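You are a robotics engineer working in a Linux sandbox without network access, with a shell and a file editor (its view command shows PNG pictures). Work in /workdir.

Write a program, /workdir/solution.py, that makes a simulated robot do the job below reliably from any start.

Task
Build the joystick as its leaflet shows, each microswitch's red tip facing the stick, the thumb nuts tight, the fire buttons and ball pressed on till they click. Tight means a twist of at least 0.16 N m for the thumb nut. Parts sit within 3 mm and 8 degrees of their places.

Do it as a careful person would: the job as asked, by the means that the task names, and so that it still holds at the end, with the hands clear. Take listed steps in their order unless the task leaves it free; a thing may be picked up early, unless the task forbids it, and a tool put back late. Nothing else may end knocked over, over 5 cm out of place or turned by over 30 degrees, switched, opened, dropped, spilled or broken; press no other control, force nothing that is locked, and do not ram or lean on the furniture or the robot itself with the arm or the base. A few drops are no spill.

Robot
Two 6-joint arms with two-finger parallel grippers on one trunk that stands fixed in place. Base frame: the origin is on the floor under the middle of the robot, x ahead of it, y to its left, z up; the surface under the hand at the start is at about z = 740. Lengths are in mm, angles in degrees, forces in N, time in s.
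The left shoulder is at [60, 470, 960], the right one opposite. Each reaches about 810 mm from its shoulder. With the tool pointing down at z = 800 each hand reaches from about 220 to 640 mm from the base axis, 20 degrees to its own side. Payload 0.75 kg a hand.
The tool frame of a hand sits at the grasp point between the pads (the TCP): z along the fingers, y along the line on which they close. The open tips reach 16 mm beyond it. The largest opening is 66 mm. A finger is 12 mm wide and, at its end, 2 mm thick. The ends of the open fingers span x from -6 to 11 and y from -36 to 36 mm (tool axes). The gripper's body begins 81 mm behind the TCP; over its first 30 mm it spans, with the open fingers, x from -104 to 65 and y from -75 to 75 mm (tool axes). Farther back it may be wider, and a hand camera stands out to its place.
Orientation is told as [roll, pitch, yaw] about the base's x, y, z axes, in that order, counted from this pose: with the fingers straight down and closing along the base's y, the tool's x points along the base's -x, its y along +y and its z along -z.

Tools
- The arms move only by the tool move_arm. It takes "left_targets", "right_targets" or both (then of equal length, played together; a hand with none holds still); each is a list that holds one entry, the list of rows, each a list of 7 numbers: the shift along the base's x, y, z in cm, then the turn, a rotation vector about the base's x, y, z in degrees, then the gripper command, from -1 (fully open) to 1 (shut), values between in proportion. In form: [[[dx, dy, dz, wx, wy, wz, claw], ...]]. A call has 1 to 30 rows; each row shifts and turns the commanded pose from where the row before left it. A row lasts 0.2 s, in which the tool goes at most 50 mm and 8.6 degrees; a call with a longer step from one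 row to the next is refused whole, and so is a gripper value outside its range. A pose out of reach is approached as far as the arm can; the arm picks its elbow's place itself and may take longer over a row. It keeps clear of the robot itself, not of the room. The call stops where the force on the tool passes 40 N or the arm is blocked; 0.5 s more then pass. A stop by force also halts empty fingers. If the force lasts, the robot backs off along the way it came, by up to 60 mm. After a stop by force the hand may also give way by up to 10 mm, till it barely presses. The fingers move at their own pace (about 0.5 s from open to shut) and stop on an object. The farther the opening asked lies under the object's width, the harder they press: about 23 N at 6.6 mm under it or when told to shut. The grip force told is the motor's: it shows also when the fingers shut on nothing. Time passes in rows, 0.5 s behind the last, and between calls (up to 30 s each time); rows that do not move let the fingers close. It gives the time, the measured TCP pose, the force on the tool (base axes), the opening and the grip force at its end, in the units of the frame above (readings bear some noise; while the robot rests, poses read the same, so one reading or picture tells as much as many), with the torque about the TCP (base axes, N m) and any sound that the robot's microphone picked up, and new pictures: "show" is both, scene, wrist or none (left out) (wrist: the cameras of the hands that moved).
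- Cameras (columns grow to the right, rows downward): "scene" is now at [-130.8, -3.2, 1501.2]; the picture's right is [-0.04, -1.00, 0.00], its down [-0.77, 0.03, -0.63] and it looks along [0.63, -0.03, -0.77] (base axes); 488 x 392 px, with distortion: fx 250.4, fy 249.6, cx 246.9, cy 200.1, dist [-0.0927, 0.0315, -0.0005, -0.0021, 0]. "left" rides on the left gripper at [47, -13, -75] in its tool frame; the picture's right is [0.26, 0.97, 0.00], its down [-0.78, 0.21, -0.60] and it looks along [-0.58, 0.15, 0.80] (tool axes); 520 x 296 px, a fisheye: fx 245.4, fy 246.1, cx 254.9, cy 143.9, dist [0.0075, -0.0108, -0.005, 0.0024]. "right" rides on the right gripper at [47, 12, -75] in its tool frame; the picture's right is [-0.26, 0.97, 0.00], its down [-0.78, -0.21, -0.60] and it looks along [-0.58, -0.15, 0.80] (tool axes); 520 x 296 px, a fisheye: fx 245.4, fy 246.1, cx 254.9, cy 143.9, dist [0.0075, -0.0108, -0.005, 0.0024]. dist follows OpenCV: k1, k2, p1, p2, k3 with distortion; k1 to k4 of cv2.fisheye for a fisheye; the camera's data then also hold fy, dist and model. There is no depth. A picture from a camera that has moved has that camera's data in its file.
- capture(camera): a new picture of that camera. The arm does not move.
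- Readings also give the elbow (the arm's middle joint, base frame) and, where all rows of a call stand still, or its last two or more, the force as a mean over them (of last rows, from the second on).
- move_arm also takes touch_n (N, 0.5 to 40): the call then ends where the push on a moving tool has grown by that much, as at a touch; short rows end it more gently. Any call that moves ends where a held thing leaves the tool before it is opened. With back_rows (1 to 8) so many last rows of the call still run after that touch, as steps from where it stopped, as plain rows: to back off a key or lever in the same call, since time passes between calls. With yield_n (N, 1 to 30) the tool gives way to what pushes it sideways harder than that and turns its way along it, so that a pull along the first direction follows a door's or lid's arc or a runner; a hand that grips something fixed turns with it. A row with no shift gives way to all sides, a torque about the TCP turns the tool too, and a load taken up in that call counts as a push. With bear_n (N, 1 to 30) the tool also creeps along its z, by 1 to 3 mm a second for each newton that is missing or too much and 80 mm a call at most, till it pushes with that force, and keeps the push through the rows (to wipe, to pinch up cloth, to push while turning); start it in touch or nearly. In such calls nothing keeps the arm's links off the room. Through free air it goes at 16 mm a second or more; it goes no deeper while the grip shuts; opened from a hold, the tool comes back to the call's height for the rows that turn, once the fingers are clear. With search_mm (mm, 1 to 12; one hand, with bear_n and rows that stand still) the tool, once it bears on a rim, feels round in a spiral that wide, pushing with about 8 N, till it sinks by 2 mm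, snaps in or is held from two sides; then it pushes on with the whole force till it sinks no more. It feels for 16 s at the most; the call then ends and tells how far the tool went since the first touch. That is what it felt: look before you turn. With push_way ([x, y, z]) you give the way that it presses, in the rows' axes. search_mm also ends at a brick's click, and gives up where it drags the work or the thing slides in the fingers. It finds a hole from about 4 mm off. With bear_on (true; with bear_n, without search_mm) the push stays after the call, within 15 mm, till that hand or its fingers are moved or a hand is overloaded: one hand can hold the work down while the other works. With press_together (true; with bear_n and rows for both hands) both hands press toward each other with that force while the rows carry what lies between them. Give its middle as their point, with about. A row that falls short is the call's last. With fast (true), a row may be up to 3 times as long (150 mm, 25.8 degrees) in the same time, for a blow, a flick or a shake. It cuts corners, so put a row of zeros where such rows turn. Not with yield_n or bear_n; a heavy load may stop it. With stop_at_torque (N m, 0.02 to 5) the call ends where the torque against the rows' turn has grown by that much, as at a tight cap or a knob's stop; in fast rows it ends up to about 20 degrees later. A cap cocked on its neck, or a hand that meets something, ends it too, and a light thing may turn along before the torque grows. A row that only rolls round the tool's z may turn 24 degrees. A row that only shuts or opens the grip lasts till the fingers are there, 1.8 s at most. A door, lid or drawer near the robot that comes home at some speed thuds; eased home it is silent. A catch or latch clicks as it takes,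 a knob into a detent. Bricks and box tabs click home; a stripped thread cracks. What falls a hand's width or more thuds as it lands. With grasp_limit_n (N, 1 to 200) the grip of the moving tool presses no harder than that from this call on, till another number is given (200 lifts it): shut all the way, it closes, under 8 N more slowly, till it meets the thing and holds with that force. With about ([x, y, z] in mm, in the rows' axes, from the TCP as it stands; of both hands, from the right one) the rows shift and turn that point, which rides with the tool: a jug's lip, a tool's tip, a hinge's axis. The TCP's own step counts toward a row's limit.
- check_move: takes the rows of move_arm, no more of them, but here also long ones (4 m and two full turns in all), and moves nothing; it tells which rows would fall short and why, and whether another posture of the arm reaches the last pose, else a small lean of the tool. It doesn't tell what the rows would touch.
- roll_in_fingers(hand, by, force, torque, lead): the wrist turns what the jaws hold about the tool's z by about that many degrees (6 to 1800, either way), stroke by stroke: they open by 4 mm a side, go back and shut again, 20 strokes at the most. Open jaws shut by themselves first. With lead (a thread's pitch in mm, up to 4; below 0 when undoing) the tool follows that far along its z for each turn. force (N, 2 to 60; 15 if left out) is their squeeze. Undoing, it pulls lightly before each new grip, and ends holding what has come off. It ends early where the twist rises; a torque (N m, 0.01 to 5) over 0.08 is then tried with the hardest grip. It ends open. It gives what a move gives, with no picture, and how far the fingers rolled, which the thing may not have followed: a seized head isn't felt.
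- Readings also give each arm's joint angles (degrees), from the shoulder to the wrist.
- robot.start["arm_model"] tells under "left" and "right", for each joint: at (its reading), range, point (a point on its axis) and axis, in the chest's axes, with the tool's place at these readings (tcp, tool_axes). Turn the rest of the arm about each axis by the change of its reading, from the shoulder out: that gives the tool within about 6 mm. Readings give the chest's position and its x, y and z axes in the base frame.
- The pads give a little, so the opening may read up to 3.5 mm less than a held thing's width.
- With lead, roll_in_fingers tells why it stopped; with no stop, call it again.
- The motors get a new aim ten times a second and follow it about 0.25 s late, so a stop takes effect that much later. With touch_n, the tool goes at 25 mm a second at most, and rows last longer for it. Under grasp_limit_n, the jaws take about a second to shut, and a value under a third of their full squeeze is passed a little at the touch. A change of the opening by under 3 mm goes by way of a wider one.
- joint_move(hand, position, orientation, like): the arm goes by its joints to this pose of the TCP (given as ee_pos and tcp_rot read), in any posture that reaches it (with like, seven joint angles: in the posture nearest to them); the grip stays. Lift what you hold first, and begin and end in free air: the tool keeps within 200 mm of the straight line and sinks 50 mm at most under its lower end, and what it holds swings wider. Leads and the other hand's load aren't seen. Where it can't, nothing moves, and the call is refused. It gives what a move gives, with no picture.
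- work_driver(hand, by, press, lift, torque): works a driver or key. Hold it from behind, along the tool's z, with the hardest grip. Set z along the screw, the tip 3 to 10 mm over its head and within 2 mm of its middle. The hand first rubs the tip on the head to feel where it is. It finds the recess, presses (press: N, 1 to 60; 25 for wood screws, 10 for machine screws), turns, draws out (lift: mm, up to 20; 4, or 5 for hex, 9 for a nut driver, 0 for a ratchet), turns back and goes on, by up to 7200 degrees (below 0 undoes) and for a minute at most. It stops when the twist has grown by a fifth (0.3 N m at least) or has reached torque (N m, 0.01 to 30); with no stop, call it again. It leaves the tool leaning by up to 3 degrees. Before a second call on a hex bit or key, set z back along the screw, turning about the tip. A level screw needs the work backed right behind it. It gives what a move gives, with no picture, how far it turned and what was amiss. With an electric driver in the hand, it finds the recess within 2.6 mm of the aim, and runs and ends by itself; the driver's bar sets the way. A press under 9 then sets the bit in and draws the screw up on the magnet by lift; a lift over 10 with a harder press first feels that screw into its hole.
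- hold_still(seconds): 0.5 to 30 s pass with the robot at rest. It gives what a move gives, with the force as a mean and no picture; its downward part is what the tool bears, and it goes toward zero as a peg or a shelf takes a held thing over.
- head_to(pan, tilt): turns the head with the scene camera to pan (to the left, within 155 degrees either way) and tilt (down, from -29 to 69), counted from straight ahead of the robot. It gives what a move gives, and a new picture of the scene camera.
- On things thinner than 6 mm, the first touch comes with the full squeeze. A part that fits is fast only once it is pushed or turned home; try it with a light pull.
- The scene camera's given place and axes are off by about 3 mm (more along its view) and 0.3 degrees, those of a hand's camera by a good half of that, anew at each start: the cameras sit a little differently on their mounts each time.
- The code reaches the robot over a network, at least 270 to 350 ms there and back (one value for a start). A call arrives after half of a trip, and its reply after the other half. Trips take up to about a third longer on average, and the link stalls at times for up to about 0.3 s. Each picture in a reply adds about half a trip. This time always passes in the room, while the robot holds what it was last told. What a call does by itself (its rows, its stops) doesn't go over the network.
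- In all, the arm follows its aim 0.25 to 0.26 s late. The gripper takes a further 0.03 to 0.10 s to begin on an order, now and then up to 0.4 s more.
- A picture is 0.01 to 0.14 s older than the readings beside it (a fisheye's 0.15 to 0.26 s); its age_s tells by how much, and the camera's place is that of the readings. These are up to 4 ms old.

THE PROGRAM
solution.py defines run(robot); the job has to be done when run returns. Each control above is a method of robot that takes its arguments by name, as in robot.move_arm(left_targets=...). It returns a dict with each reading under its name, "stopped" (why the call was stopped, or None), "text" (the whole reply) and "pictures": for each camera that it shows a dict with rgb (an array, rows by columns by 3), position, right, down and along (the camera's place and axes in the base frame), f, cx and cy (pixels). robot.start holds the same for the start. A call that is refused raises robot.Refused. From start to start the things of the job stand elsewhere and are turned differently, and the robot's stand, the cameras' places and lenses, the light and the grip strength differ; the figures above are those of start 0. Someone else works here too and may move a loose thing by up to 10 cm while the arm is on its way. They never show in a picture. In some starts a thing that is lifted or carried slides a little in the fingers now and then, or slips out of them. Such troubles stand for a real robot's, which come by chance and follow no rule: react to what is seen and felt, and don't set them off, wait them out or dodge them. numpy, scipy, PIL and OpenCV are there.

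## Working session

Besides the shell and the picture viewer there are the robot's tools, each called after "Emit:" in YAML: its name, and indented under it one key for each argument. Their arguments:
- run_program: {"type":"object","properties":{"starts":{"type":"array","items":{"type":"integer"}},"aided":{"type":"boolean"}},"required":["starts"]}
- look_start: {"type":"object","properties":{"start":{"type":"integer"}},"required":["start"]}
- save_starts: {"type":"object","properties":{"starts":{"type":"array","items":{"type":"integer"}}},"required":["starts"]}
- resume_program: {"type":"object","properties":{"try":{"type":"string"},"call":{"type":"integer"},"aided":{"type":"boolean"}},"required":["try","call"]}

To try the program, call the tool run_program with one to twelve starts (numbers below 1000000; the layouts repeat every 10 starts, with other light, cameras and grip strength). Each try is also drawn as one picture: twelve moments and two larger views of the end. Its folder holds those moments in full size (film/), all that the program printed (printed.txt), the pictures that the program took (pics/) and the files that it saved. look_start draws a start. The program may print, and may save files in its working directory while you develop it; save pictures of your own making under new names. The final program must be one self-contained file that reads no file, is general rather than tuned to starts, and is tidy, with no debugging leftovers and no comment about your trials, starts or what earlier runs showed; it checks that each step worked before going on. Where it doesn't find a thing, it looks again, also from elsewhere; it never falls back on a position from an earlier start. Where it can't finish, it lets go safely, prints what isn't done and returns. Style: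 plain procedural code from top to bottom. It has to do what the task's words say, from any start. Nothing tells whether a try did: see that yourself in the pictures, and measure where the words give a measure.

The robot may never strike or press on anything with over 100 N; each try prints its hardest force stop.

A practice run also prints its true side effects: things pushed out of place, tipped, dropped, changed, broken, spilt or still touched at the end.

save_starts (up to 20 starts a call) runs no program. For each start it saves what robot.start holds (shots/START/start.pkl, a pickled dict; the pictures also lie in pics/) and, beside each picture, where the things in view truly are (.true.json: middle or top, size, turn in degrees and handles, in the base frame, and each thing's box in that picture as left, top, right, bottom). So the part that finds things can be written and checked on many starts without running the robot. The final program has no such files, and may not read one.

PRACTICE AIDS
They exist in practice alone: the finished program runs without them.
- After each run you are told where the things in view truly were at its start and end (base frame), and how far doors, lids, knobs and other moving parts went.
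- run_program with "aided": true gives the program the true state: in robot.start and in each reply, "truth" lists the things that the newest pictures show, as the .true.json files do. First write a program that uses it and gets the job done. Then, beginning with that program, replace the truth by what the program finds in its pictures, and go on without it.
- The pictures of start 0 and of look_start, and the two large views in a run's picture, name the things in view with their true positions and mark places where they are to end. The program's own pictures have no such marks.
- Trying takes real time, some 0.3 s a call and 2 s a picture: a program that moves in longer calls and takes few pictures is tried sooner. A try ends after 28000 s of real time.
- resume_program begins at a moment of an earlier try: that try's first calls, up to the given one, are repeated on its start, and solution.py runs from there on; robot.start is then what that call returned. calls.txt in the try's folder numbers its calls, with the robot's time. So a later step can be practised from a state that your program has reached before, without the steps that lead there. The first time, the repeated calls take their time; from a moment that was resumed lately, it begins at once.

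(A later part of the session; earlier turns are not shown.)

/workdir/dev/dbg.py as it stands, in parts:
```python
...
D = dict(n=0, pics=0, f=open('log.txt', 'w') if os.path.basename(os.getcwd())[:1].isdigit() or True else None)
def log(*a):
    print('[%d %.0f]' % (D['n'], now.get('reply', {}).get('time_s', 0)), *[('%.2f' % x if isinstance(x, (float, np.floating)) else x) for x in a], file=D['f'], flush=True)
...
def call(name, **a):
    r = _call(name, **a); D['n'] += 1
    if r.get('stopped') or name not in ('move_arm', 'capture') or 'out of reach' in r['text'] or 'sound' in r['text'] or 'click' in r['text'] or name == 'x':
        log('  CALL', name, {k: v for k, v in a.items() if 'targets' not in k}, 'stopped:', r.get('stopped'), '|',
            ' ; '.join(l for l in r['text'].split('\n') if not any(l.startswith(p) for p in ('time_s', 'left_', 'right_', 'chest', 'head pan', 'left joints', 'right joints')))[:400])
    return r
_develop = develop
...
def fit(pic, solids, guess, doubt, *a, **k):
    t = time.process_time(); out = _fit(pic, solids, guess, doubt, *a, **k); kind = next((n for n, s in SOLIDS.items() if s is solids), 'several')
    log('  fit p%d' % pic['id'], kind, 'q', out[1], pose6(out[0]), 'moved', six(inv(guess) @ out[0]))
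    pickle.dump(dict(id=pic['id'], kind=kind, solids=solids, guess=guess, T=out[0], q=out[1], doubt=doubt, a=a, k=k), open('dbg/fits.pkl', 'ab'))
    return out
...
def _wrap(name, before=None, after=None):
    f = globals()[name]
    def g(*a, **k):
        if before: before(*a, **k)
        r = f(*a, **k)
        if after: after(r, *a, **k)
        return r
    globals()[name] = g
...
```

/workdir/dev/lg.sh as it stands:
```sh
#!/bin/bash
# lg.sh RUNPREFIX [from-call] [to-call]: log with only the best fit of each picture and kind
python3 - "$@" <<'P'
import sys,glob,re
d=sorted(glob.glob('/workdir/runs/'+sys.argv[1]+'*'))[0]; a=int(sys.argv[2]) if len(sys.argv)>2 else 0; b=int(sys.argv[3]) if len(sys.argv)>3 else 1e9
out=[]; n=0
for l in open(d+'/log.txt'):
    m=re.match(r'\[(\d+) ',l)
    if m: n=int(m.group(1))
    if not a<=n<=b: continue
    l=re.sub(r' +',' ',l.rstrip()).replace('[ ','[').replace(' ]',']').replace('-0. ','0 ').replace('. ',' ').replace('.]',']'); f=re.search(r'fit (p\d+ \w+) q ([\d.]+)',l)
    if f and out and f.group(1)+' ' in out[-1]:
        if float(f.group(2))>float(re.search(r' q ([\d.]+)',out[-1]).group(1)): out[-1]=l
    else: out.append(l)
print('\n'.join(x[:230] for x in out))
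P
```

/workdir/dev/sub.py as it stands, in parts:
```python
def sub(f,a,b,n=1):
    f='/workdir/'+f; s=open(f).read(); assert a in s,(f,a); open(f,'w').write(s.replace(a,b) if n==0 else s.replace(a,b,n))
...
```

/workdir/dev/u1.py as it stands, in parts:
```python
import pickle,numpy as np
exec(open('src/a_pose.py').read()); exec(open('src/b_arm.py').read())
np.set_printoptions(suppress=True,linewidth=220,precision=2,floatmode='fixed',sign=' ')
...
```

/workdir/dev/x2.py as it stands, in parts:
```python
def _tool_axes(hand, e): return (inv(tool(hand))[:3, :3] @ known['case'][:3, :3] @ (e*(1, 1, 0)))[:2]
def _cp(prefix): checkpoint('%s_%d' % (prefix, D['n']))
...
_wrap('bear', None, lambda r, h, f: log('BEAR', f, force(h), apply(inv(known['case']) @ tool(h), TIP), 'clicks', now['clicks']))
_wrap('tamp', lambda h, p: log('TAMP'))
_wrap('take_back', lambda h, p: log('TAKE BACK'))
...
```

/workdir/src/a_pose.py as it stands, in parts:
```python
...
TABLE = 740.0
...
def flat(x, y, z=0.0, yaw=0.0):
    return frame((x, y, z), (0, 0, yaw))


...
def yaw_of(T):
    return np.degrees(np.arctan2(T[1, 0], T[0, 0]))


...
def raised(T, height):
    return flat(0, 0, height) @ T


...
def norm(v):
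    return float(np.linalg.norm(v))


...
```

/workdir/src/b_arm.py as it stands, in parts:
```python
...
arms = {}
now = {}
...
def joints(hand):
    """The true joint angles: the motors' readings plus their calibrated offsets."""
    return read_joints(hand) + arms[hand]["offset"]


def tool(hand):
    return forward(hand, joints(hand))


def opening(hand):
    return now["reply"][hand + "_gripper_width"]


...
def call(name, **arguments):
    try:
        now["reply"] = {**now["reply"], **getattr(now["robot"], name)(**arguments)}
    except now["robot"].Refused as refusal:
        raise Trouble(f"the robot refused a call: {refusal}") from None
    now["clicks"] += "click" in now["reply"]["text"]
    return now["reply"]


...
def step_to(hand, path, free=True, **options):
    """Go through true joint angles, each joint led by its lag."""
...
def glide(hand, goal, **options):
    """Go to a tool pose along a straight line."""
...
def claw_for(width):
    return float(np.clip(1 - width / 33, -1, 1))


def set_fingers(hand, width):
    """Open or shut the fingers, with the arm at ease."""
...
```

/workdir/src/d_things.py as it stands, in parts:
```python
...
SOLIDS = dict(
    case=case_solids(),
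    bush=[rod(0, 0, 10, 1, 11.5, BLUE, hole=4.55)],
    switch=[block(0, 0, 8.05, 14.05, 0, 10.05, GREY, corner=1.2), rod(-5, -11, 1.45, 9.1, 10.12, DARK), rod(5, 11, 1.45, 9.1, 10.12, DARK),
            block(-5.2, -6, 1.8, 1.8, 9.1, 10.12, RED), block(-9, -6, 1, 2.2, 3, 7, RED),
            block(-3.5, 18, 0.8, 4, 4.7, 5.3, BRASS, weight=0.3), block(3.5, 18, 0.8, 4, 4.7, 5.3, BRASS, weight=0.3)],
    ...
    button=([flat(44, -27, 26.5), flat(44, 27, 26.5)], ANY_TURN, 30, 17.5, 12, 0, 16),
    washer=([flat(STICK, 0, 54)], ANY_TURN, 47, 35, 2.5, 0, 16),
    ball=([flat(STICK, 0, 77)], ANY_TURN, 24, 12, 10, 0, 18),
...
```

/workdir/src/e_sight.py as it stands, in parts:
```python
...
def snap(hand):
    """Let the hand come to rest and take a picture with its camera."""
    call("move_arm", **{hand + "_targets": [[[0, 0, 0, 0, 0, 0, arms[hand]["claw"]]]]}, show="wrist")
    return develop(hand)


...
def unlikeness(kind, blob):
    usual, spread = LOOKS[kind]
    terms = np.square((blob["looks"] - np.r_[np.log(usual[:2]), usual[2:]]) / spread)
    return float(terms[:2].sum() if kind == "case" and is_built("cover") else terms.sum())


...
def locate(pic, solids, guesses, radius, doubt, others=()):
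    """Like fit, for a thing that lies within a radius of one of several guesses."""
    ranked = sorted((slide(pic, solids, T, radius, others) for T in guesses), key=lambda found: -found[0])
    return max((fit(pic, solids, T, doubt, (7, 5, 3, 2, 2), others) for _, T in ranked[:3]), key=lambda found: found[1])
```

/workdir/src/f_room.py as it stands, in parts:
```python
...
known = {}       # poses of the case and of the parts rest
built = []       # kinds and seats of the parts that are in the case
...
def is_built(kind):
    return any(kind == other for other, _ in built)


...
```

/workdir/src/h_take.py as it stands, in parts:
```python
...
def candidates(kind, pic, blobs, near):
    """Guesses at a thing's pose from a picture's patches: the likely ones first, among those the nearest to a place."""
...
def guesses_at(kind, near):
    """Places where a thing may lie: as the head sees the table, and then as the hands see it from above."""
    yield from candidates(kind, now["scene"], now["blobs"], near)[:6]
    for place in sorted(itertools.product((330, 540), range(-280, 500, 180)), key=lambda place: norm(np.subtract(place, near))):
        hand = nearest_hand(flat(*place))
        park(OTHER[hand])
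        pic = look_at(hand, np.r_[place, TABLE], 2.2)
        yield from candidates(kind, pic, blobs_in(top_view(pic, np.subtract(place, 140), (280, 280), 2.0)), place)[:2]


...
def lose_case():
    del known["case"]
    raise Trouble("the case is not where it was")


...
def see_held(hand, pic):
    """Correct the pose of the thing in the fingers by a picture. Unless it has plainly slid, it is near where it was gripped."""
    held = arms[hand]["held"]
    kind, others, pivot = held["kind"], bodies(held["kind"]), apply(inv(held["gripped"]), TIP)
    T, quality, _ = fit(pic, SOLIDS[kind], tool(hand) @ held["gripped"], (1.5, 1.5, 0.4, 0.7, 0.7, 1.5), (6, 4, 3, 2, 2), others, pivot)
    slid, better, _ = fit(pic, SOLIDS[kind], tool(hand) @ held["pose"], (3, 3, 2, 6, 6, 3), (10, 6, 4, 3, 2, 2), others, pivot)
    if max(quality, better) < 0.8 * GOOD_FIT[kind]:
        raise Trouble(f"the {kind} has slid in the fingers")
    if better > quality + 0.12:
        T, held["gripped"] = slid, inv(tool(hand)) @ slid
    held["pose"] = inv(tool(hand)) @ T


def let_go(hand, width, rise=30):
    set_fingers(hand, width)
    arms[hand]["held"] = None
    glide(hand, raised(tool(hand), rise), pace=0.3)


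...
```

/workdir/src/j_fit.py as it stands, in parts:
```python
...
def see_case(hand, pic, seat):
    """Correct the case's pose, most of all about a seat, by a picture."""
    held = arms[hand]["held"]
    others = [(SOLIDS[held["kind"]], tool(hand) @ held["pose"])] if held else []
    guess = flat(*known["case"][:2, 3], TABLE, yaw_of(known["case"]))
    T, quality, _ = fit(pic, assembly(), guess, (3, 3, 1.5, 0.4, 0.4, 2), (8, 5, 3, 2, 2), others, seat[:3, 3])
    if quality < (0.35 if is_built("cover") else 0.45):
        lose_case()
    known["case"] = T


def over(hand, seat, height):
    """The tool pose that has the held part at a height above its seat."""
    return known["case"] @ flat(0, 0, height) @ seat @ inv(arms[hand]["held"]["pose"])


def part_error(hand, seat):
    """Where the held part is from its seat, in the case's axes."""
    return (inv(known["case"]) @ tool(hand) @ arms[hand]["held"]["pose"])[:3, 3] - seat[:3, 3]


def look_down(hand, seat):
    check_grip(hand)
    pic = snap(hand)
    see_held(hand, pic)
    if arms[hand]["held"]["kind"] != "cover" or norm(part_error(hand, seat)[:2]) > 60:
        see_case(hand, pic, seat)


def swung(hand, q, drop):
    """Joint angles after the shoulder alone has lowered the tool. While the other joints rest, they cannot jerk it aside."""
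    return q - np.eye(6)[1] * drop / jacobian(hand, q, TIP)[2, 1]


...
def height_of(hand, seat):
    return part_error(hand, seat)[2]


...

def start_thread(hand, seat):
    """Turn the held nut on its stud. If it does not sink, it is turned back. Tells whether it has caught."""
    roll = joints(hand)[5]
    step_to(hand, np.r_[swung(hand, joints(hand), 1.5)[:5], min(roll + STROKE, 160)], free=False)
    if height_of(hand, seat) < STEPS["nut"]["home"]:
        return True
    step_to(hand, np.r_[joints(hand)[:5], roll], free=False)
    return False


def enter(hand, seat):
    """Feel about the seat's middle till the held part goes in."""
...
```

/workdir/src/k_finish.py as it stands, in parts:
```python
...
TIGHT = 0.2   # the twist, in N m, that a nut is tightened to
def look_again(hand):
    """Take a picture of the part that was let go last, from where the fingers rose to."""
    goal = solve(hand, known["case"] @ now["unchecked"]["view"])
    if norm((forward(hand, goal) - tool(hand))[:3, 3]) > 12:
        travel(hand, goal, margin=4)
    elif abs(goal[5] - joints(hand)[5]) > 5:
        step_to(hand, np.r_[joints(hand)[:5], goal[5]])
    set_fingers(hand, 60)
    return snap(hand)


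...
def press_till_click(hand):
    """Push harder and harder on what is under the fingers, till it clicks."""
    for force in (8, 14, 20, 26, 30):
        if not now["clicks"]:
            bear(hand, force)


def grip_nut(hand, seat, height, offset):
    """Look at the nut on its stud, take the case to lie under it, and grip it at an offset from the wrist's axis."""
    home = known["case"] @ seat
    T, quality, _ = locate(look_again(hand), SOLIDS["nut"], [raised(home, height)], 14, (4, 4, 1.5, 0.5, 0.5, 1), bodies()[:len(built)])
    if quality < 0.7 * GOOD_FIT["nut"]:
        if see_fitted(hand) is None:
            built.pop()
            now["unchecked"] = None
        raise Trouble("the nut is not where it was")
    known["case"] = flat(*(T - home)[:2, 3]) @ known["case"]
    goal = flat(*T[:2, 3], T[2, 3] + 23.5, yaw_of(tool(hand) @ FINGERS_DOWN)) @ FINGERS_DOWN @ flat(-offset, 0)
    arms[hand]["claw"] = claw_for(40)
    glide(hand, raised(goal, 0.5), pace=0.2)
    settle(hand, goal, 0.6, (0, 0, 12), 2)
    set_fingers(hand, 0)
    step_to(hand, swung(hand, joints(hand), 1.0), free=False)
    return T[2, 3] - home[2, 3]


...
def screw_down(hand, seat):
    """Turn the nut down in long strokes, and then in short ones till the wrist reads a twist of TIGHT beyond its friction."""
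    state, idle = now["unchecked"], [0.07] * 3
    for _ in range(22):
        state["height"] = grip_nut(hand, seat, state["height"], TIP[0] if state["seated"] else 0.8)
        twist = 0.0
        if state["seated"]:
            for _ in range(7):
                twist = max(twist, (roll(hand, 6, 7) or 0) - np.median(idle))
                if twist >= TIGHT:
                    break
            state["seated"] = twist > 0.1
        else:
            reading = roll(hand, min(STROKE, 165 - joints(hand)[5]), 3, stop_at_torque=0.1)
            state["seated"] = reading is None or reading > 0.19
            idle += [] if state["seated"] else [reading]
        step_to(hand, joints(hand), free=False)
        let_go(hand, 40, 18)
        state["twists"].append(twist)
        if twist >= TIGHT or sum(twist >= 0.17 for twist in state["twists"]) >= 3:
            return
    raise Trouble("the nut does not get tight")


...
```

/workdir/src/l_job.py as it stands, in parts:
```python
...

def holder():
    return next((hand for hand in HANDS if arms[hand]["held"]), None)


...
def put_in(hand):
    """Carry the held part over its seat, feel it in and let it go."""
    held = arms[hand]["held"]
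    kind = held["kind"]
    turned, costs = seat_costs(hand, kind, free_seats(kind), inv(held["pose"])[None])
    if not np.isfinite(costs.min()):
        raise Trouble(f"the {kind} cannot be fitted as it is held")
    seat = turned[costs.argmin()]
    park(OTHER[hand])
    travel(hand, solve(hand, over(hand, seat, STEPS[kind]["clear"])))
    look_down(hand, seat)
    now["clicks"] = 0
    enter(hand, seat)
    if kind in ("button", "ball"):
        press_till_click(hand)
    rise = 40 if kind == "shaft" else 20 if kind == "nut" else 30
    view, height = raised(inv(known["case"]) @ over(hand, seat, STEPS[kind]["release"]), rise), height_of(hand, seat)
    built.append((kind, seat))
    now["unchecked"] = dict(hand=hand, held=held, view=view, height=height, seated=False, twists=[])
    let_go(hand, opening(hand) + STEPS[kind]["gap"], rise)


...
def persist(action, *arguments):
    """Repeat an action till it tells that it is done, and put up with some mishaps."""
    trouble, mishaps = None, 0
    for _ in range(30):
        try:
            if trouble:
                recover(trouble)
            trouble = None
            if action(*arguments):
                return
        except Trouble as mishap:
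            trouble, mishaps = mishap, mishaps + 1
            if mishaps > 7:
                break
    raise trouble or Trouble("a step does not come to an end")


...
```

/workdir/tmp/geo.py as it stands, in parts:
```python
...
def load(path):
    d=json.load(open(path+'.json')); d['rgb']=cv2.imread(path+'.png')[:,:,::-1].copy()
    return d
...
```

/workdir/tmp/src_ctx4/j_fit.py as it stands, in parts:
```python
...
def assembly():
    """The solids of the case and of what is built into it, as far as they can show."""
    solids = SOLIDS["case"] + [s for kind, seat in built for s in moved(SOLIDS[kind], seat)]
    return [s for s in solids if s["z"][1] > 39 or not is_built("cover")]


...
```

View /workdir/runs/036_start8/film.png

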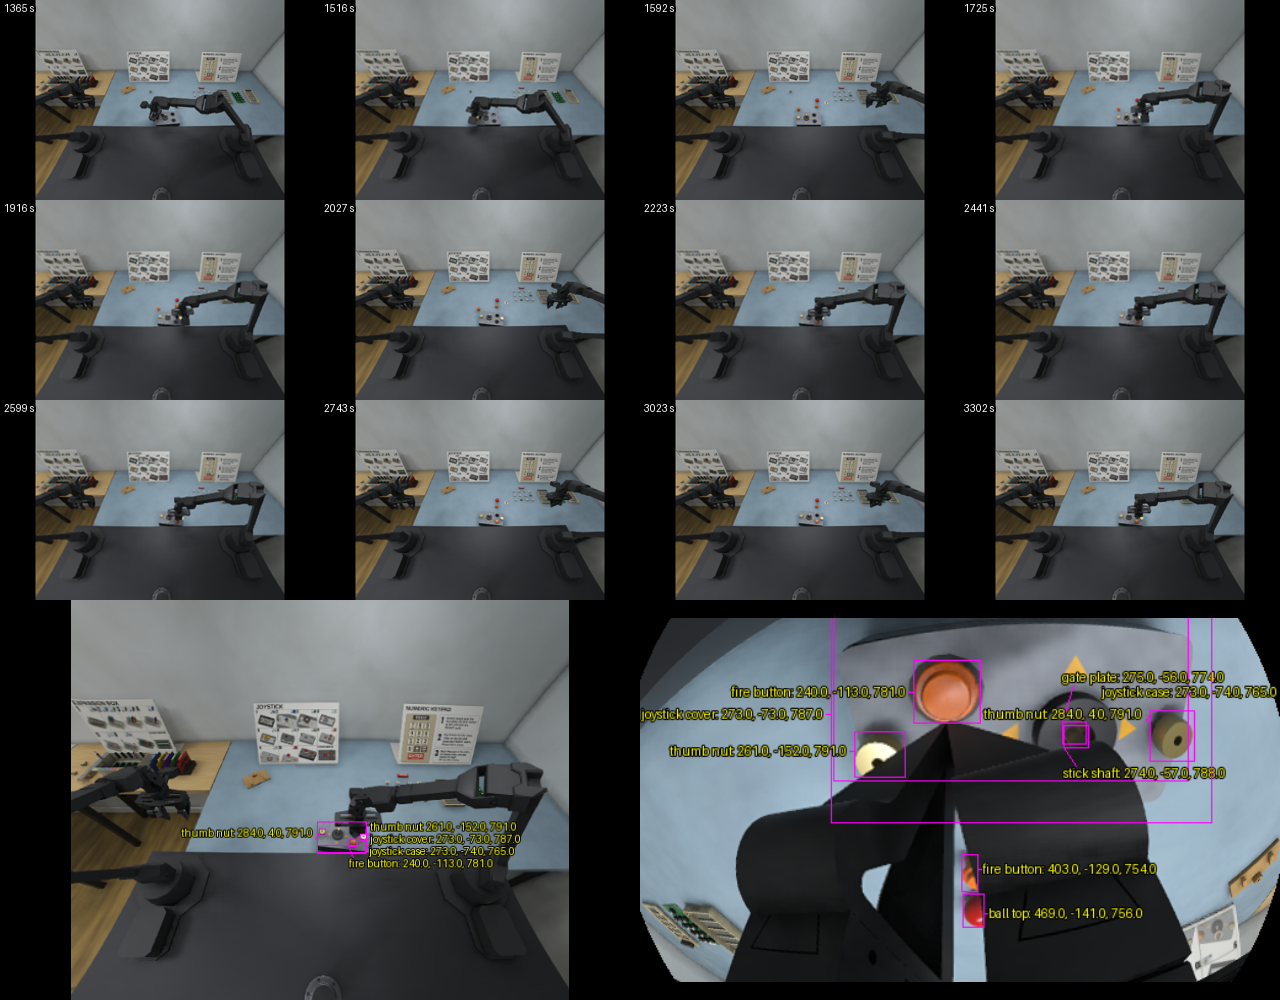

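```bash
cd /workdir && python3 - <<'E'
import pickle,glob
for f in sorted(glob.glob('/workdir/runs/036_start8/cp_*'),key=lambda x:int(x.split('_')[-1][:-4]))[:7]:
    r=pickle.load(open(f,'rb'))['now']['reply'];print(f[-28:],r.get('heard'),'|',r.get('stops so far'))
for f in sorted(glob.glob('/workdir/runs/02[6-9]*/cp_*')+glob.glob('/workdir/runs/03[0-5]*/cp_*')):
    r=pickle.load(open(f,'rb'))['now']['reply']
    if 'heard' in r: print(f[-34:],r['heard'])
E
dev/lg.sh 036 749 990 | grep -E "fit p" | cut -c1-150 | awk 'NR<=14 || NR>=24' | head -40
```

```text
36_start8/cp_put_nut_777.pkl None | None
6_start8/cp_home_nut_787.pkl None | None
6_start8/cp_home_nut_938.pkl None | None
6_start8/cp_done_nut_956.pkl None | None
start8/cp_put_button_968.pkl None | None
tart8/cp_home_button_985.pkl snap | 1, the hardest at 40 N
art8/cp_home_button_1053.pkl snap | 5, the hardest at 43 N
[752 1599] fit p8 nut q 0.86 [581.8 99.2 739.5 0.1 18.6] moved [-1.5 -0.7 -0.5 0 0.1 0.2]
[754 1606] fit p9 nut q 0.89 [584.2 98.1 739.3 0.3 -41.4] moved [0.4 0.1 -0.7 -0.1 0.3 0]
[769 1641] fit p11 nut q 0.85 [425.5 -42.1 739.7 0.1 -179.9] moved [0.4 0 -0.3 0 0 0.1]
[772 1652] fit p12 nut q 0.76 [425.3 -41.6 739.3 0 -164.8] moved [-0.1 0.1 -0.7 0 0 0.1]
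[779 1667] fit p13 nut q 0.93 [263.3 -136.2 800.6 0.9 178.7] moved [1.3 -0.8 -1.2 -0.7 1 -0]
[779 1667] fit p13 several q 0.62 [266.7 -58.9 741.1 0.5 -91.3] moved [-0.5 -0.5 1.1 0.5 -0.2 -0]
[781 1670] fit p14 nut q 0.99 [265.2 -135.7 797.6 1.1 179] moved [0.9 -0.4 -0.5 0.1 1 -0]
[781 1670] fit p14 several q 0.64 [266.6 -59.3 741.4 0.5 -91.2] moved [0.3 -0.1 1.4 0.4 -0.2 0.1]
[790 1694] fit p15 nut q 0.82 [263.2 -138.3 787.2 0.8 178.8] moved [0.2 0.2 -0.8 0 0.3 0]
[802 1727] fit p16 nut q 0.87 [260.6 -139.4 786.3 0.8 178.8] moved [0.5 -0.6 -0.9 -0.1 0.4 0]
[814 1759] fit p17 nut q 0.92 [259.7 -141.6 786 0.9 178.8] moved [0.1 0.1 -0.3 -0.2 0.4 0]
[826 1790] fit p18 nut q 0.88 [256.4 -147 785.6 0.9 178.8] moved [0 0.3 -0.4 0 0.4 0]
[838 1822] fit p19 nut q 0.94 [256.6 -146.8 785.4 0.9 178.8] moved [0.4 0.1 -0.2 0 0.4 0]
[850 1854] fit p20 nut q 0.87 [255.7 -147.1 784.7 0.9 178.8] moved [-0.3 -0.4 -0.7 0 0.4 0]
[941 2078] fit p34 nut q 0.90 [253.2 -157.6 781.9 0.6 171.3] moved [-0.3 0.2 0.9 0 0.6 -0]
[956 2103] fit p35 several q 0.56 [268.2 -80.2 741.1 0.8 -99] moved [0.3 3.2 1.1 0.8 -0.1 -0.4]
[956 2103] fit p35 nut q 0.94 [253.8 -158.4 781.7 1.4 171] moved [1.5 0.5 -3.5 0.2 0.6 0]
[960 2117] fit p37 button q 0.96 [374 20.5 739.8 0.2 -180] moved [-0.3 -0.3 -0.2 0.1 0.1 0]
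[963 2130] fit p38 button q 0.82 [373.2 20.8 739.4 0.3 -164.9] moved [0 -0.2 -0.6 0.1 0.2 0.1]
[971 2151] fit p39 button q 0.60 [235.6 -118.6 795.4 2.6 -8.4] moved [0.8 -0.6 0.5 -1.4 -1.3 0]
[971 2151] fit p39 several q 0.64 [267.2 -79.7 740.2 0.2 -99.4] moved [-0.4 -1.1 0.2 -0.2 -0.1 -0.4]
[973 2154] fit p40 button q 0.66 [235.1 -117.6 791.5 1.6 -9.7] moved [0 -0.9 0.2 -2.4 -0.3 0]
[973 2154] fit p40 several q 0.65 [267.5 -79.8 740.5 0.2 -99.5] moved [0.1 0.3 0.5 -0.2 -0.1 -0.1]
[988 2183] fit p41 several q 0.73 [266.8 -80.5 740 0.3 -98.8] moved [0.8 -0.6 0 -0.3 0.1 0.7]
[988 2183] fit p41 button q 0.83 [233.2 -119.8 765.4 2.1 -8.8] moved [-0.3 0 -3.2 0.3 1.7 0]
```

```bash
cd /workdir && sed -n '808,820p' runs/036_start8/calls.txt | tr '\n' ' '; python3 - <<'E'
import sys; sys.path.insert(0,'dev')
from sub import *
sub('src/b_arm.py','''        now["reply"] = {**now["reply"], **getattr(now["robot"], name)(**arguments)}
''','''        reply = getattr(now["robot"], name)(**arguments)
''')
sub('src/b_arm.py','''    now["clicks"] += "click" in now["reply"]["text"]
''','''    now["reply"] = {**now["reply"], **reply}
    now["clicks"] += any(sound in str(reply.get("heard")) for sound in ("click", "snap"))
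''')
sub('dev/dbg.py',"'sound' in r['text']","'heard' in r['text']")
sub('dev/dbg.py',"""'stopped:', r.get('stopped'), '|',
            ' ; '.join(l for l in r['text'].split('\\n') if not any(l.startswith(p) for p in ('time_s', 'left_', 'right_', 'chest', 'head pan', 'left joints', 'right joints')))[:400])""",
"""(r.get('stopped') or '')[:90], '|', 'REACH' * ('out of reach' in r['text']), [l for l in r['text'].split('\\n') if l.startswith('heard')] or '')""")
# touch-off for the nut
sub('src/j_fit.py','''    if arms[hand]["held"]["kind"] != "cover" or norm(part_error(hand, seat)[:2]) > 60:
        see_case(hand, pic, seat)
''','''    held = arms[hand]["held"]
    if held["kind"] != "cover":
        see_case(hand, pic, seat)
    if "floor" in held:
        known["case"] = raised(known["case"], height_of(hand, seat) - (tool(hand) @ held["gripped"])[2, 3] + held["floor"])
''')
sub('src/j_fit.py','def start_thread(','''def feel_floor(hand, seat):
    """Set the held nut on the cover beside its stud: the step into its thread is too small to be told without this level."""
    held, beside = arms[hand]["held"], flat(0, 23) @ seat
    glide(hand, over(hand, beside, 14))
    glide(hand, over(hand, beside, 3), pace=0.15)
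    for _ in range(4):
        height = height_of(hand, beside)
        step_to(hand, swung(hand, joints(hand), 3.5), pace=0.1, free=False)
        if height - height_of(hand, beside) < 1.5:
            break
    held["floor"] = (tool(hand) @ held["gripped"])[2, 3]
    known["case"] = raised(known["case"], height_of(hand, beside))
    glide(hand, over(hand, beside, 17), pace=0.2)
    glide(hand, over(hand, seat, 17))


def start_thread(''')
sub('src/l_job.py','''    now["clicks"] = 0
    enter(''','''    now["clicks"] = 0
    if kind == "nut":
        feel_floor(hand, seat)
    enter(''')
sub('src/j_fit.py','(3, 3, 1.5, 0.4, 0.4, 2)','(3, 3, 0.8 if is_built("cover") else 1.5, 0.4, 0.4, 2)')
sub('src/d_things.py','47, 35, 2.5, 0, 16','47, 35, 4.0, 0, 16')
# track yaw while screwing
sub('src/k_finish.py','''    home = known["case"] @ seat
    T, quality, _ = locate(look_again(hand), SOLIDS["nut"]''','''    home, pic = known["case"] @ seat, look_again(hand)
    T, quality, _ = locate(pic, SOLIDS["nut"]''')
sub('src/k_finish.py','''    known["case"] = flat(*(T - home)[:2, 3]) @ known["case"]
''','''    known["case"] = flat(*(T - home)[:2, 3]) @ known["case"]
    turned, quality, _ = fit(pic, assembly(), known["case"], (0.3, 0.3, 0.1, 0.1, 0.1, 3), pivot=seat[:3, 3])
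    known["case"] = turned if quality > 0.35 else known["case"]
''')
sub('src/k_finish.py','''    for _ in range(22):
''','''    for _ in range(22):
        if max(state["twists"], default=0) >= TIGHT or sum(twist >= 0.17 for twist in state["twists"]) >= 3:
            return
''')
sub('src/k_finish.py','''        if twist >= TIGHT or sum(twist >= 0.17 for twist in state["twists"]) >= 3:
            return
''','')
sub('src/k_finish.py','''    set_fingers(hand, 60)
    return snap(hand)''','''    if opening(hand) < 39:
        set_fingers(hand, 60)
    return snap(hand)''')
sub('src/k_finish.py','let_go(hand, 40, 18)','let_go(hand, 42, 18)'); sub('src/k_finish.py','''    arms[hand]["claw"] = claw_for(40)
''','')
sub('src/k_finish.py','for force in (8, 14, 20, 26, 30):','for force in (6, 11, 16, 21, 26):')
# lost case: look first where it was
sub('src/h_take.py','''    del known["case"]
''','''    now["case was"] = known.pop("case")
''')
sub('src/h_take.py','''    yield from candidates(kind, now["scene"]''','''    if kind == "case" and "case was" in now:
        T = now.pop("case was")
        near = T[:2, 3]
        yield flat(*near, TABLE, yaw_of(T))
    yield from candidates(kind, now["scene"]''')
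sub('src/l_job.py','if mishaps > 7:','if mishaps > PATIENCE:')
sub('src/l_job.py','def holder():','PATIENCE = 7   # how many mishaps a step may have\n\n\ndef holder():')
sub('dev/x2.py','def _tool_axes','PATIENCE = 3\ndef _tool_axes')
sub('dev/x2.py',"_wrap('tamp'","_wrap('feel_floor', lambda h, s: D.update(z0=known['case'][2, 3]), lambda r, h, s: log('  floor shift', known['case'][2, 3] - D['z0']))\n_wrap('tamp'")
E
cd dev; cat > p2.py <<'E'
from lib import *
from show import *
s=pickle.load(open('/workdir/runs/036_start8/cp_put_button_968.pkl','rb')); arms.update(s['arms']); now.update(s['now']); known.update(s['known']); built[:]=s['built']
for b in now['blobs']:
    if norm(b['at']-known['case'][:2,3])<90: print(b['at'],np.exp(b['looks'][:2]),b['looks'][2:],unlikeness('case',b))
E
python3 p2.py; cd ..; ./build.sh dev/dbg.py dev/x2.py; cat > dev/sum.sh <<'E'
#!/bin/bash
# sum.sh RUN : one line per start
cd /workdir; for d in runs/$1_*; do echo "$(basename $d): $(grep -E 'DONE|CASE True' $d/log.txt | sed -E 's/.*DONE //;s/.*CASE True.*/case/' | cut -c1-3 | tr '\n' ' ') | $(tail -1 $d/log.txt | cut -d' ' -f1,2) $(tail -1 $d/printed.txt | cut -c1-100)"; grep -E "TROUBLE|Error|heard: [^s]" $d/log.txt | sed 's/ < build_in < persist//' | cut -c1-150 | sed 's/^/     /' | head -${2:-6}; done
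E
chmod +x dev/sum.sh
```

```text
808 1746.2 s move_arm 809 1747.5 s move_arm 810 1748.7 s move_arm 811 1750.4 s move_arm 812 1756.8 s move_arm 813 1758.0 s move_arm 814 1759.2 s move_arm 815 1761.7 s move_arm 816 1763.3 s move_arm 817 1764.8 s move_arm 818 1766.1 s move_arm 819 1767.4 s move_arm 820 1776.9 s move_arm [ 317. -129.] [32. 30.] [-1.24  0.04 -0.  ] 879.2615660189331
[297.35 -60.27] [47.5  41.62] [-0.74  0.11 -0.04] 535.108156480997
[ 260. -120.] [28. 26.] [-0.94  0.07 -0.04] 1024.8953864856107
[231. -70.] [182.  34.] [-1.26  0.08 -0.02] 168.87210593067547
[292. -94.] [16. 14.] [ 0.04  0.21 -0.2 ] 1767.3325599566685
[ 290. -163.] [28. 24.] [ 0.4   0.15 -0.26] 1050.5443738897511
[263. -56.] [16.14 16.14] [ 0.05  0.22 -0.18] 1698.183622827791
```

```bash
cd /workdir; ls; wc -l src/*
```

```text
__pycache__
build.sh
dev
pics
runs
shots
solution.py
src
start0
tmp
   75 src/a_pose.py
  218 src/b_arm.py
  199 src/c_edge.py
  100 src/d_things.py
  142 src/e_sight.py
  216 src/f_room.py
  116 src/g_plan.py
  176 src/h_take.py
  117 src/i_setup.py
  139 src/j_fit.py
  162 src/k_finish.py
  129 src/l_job.py
 1789 total
```

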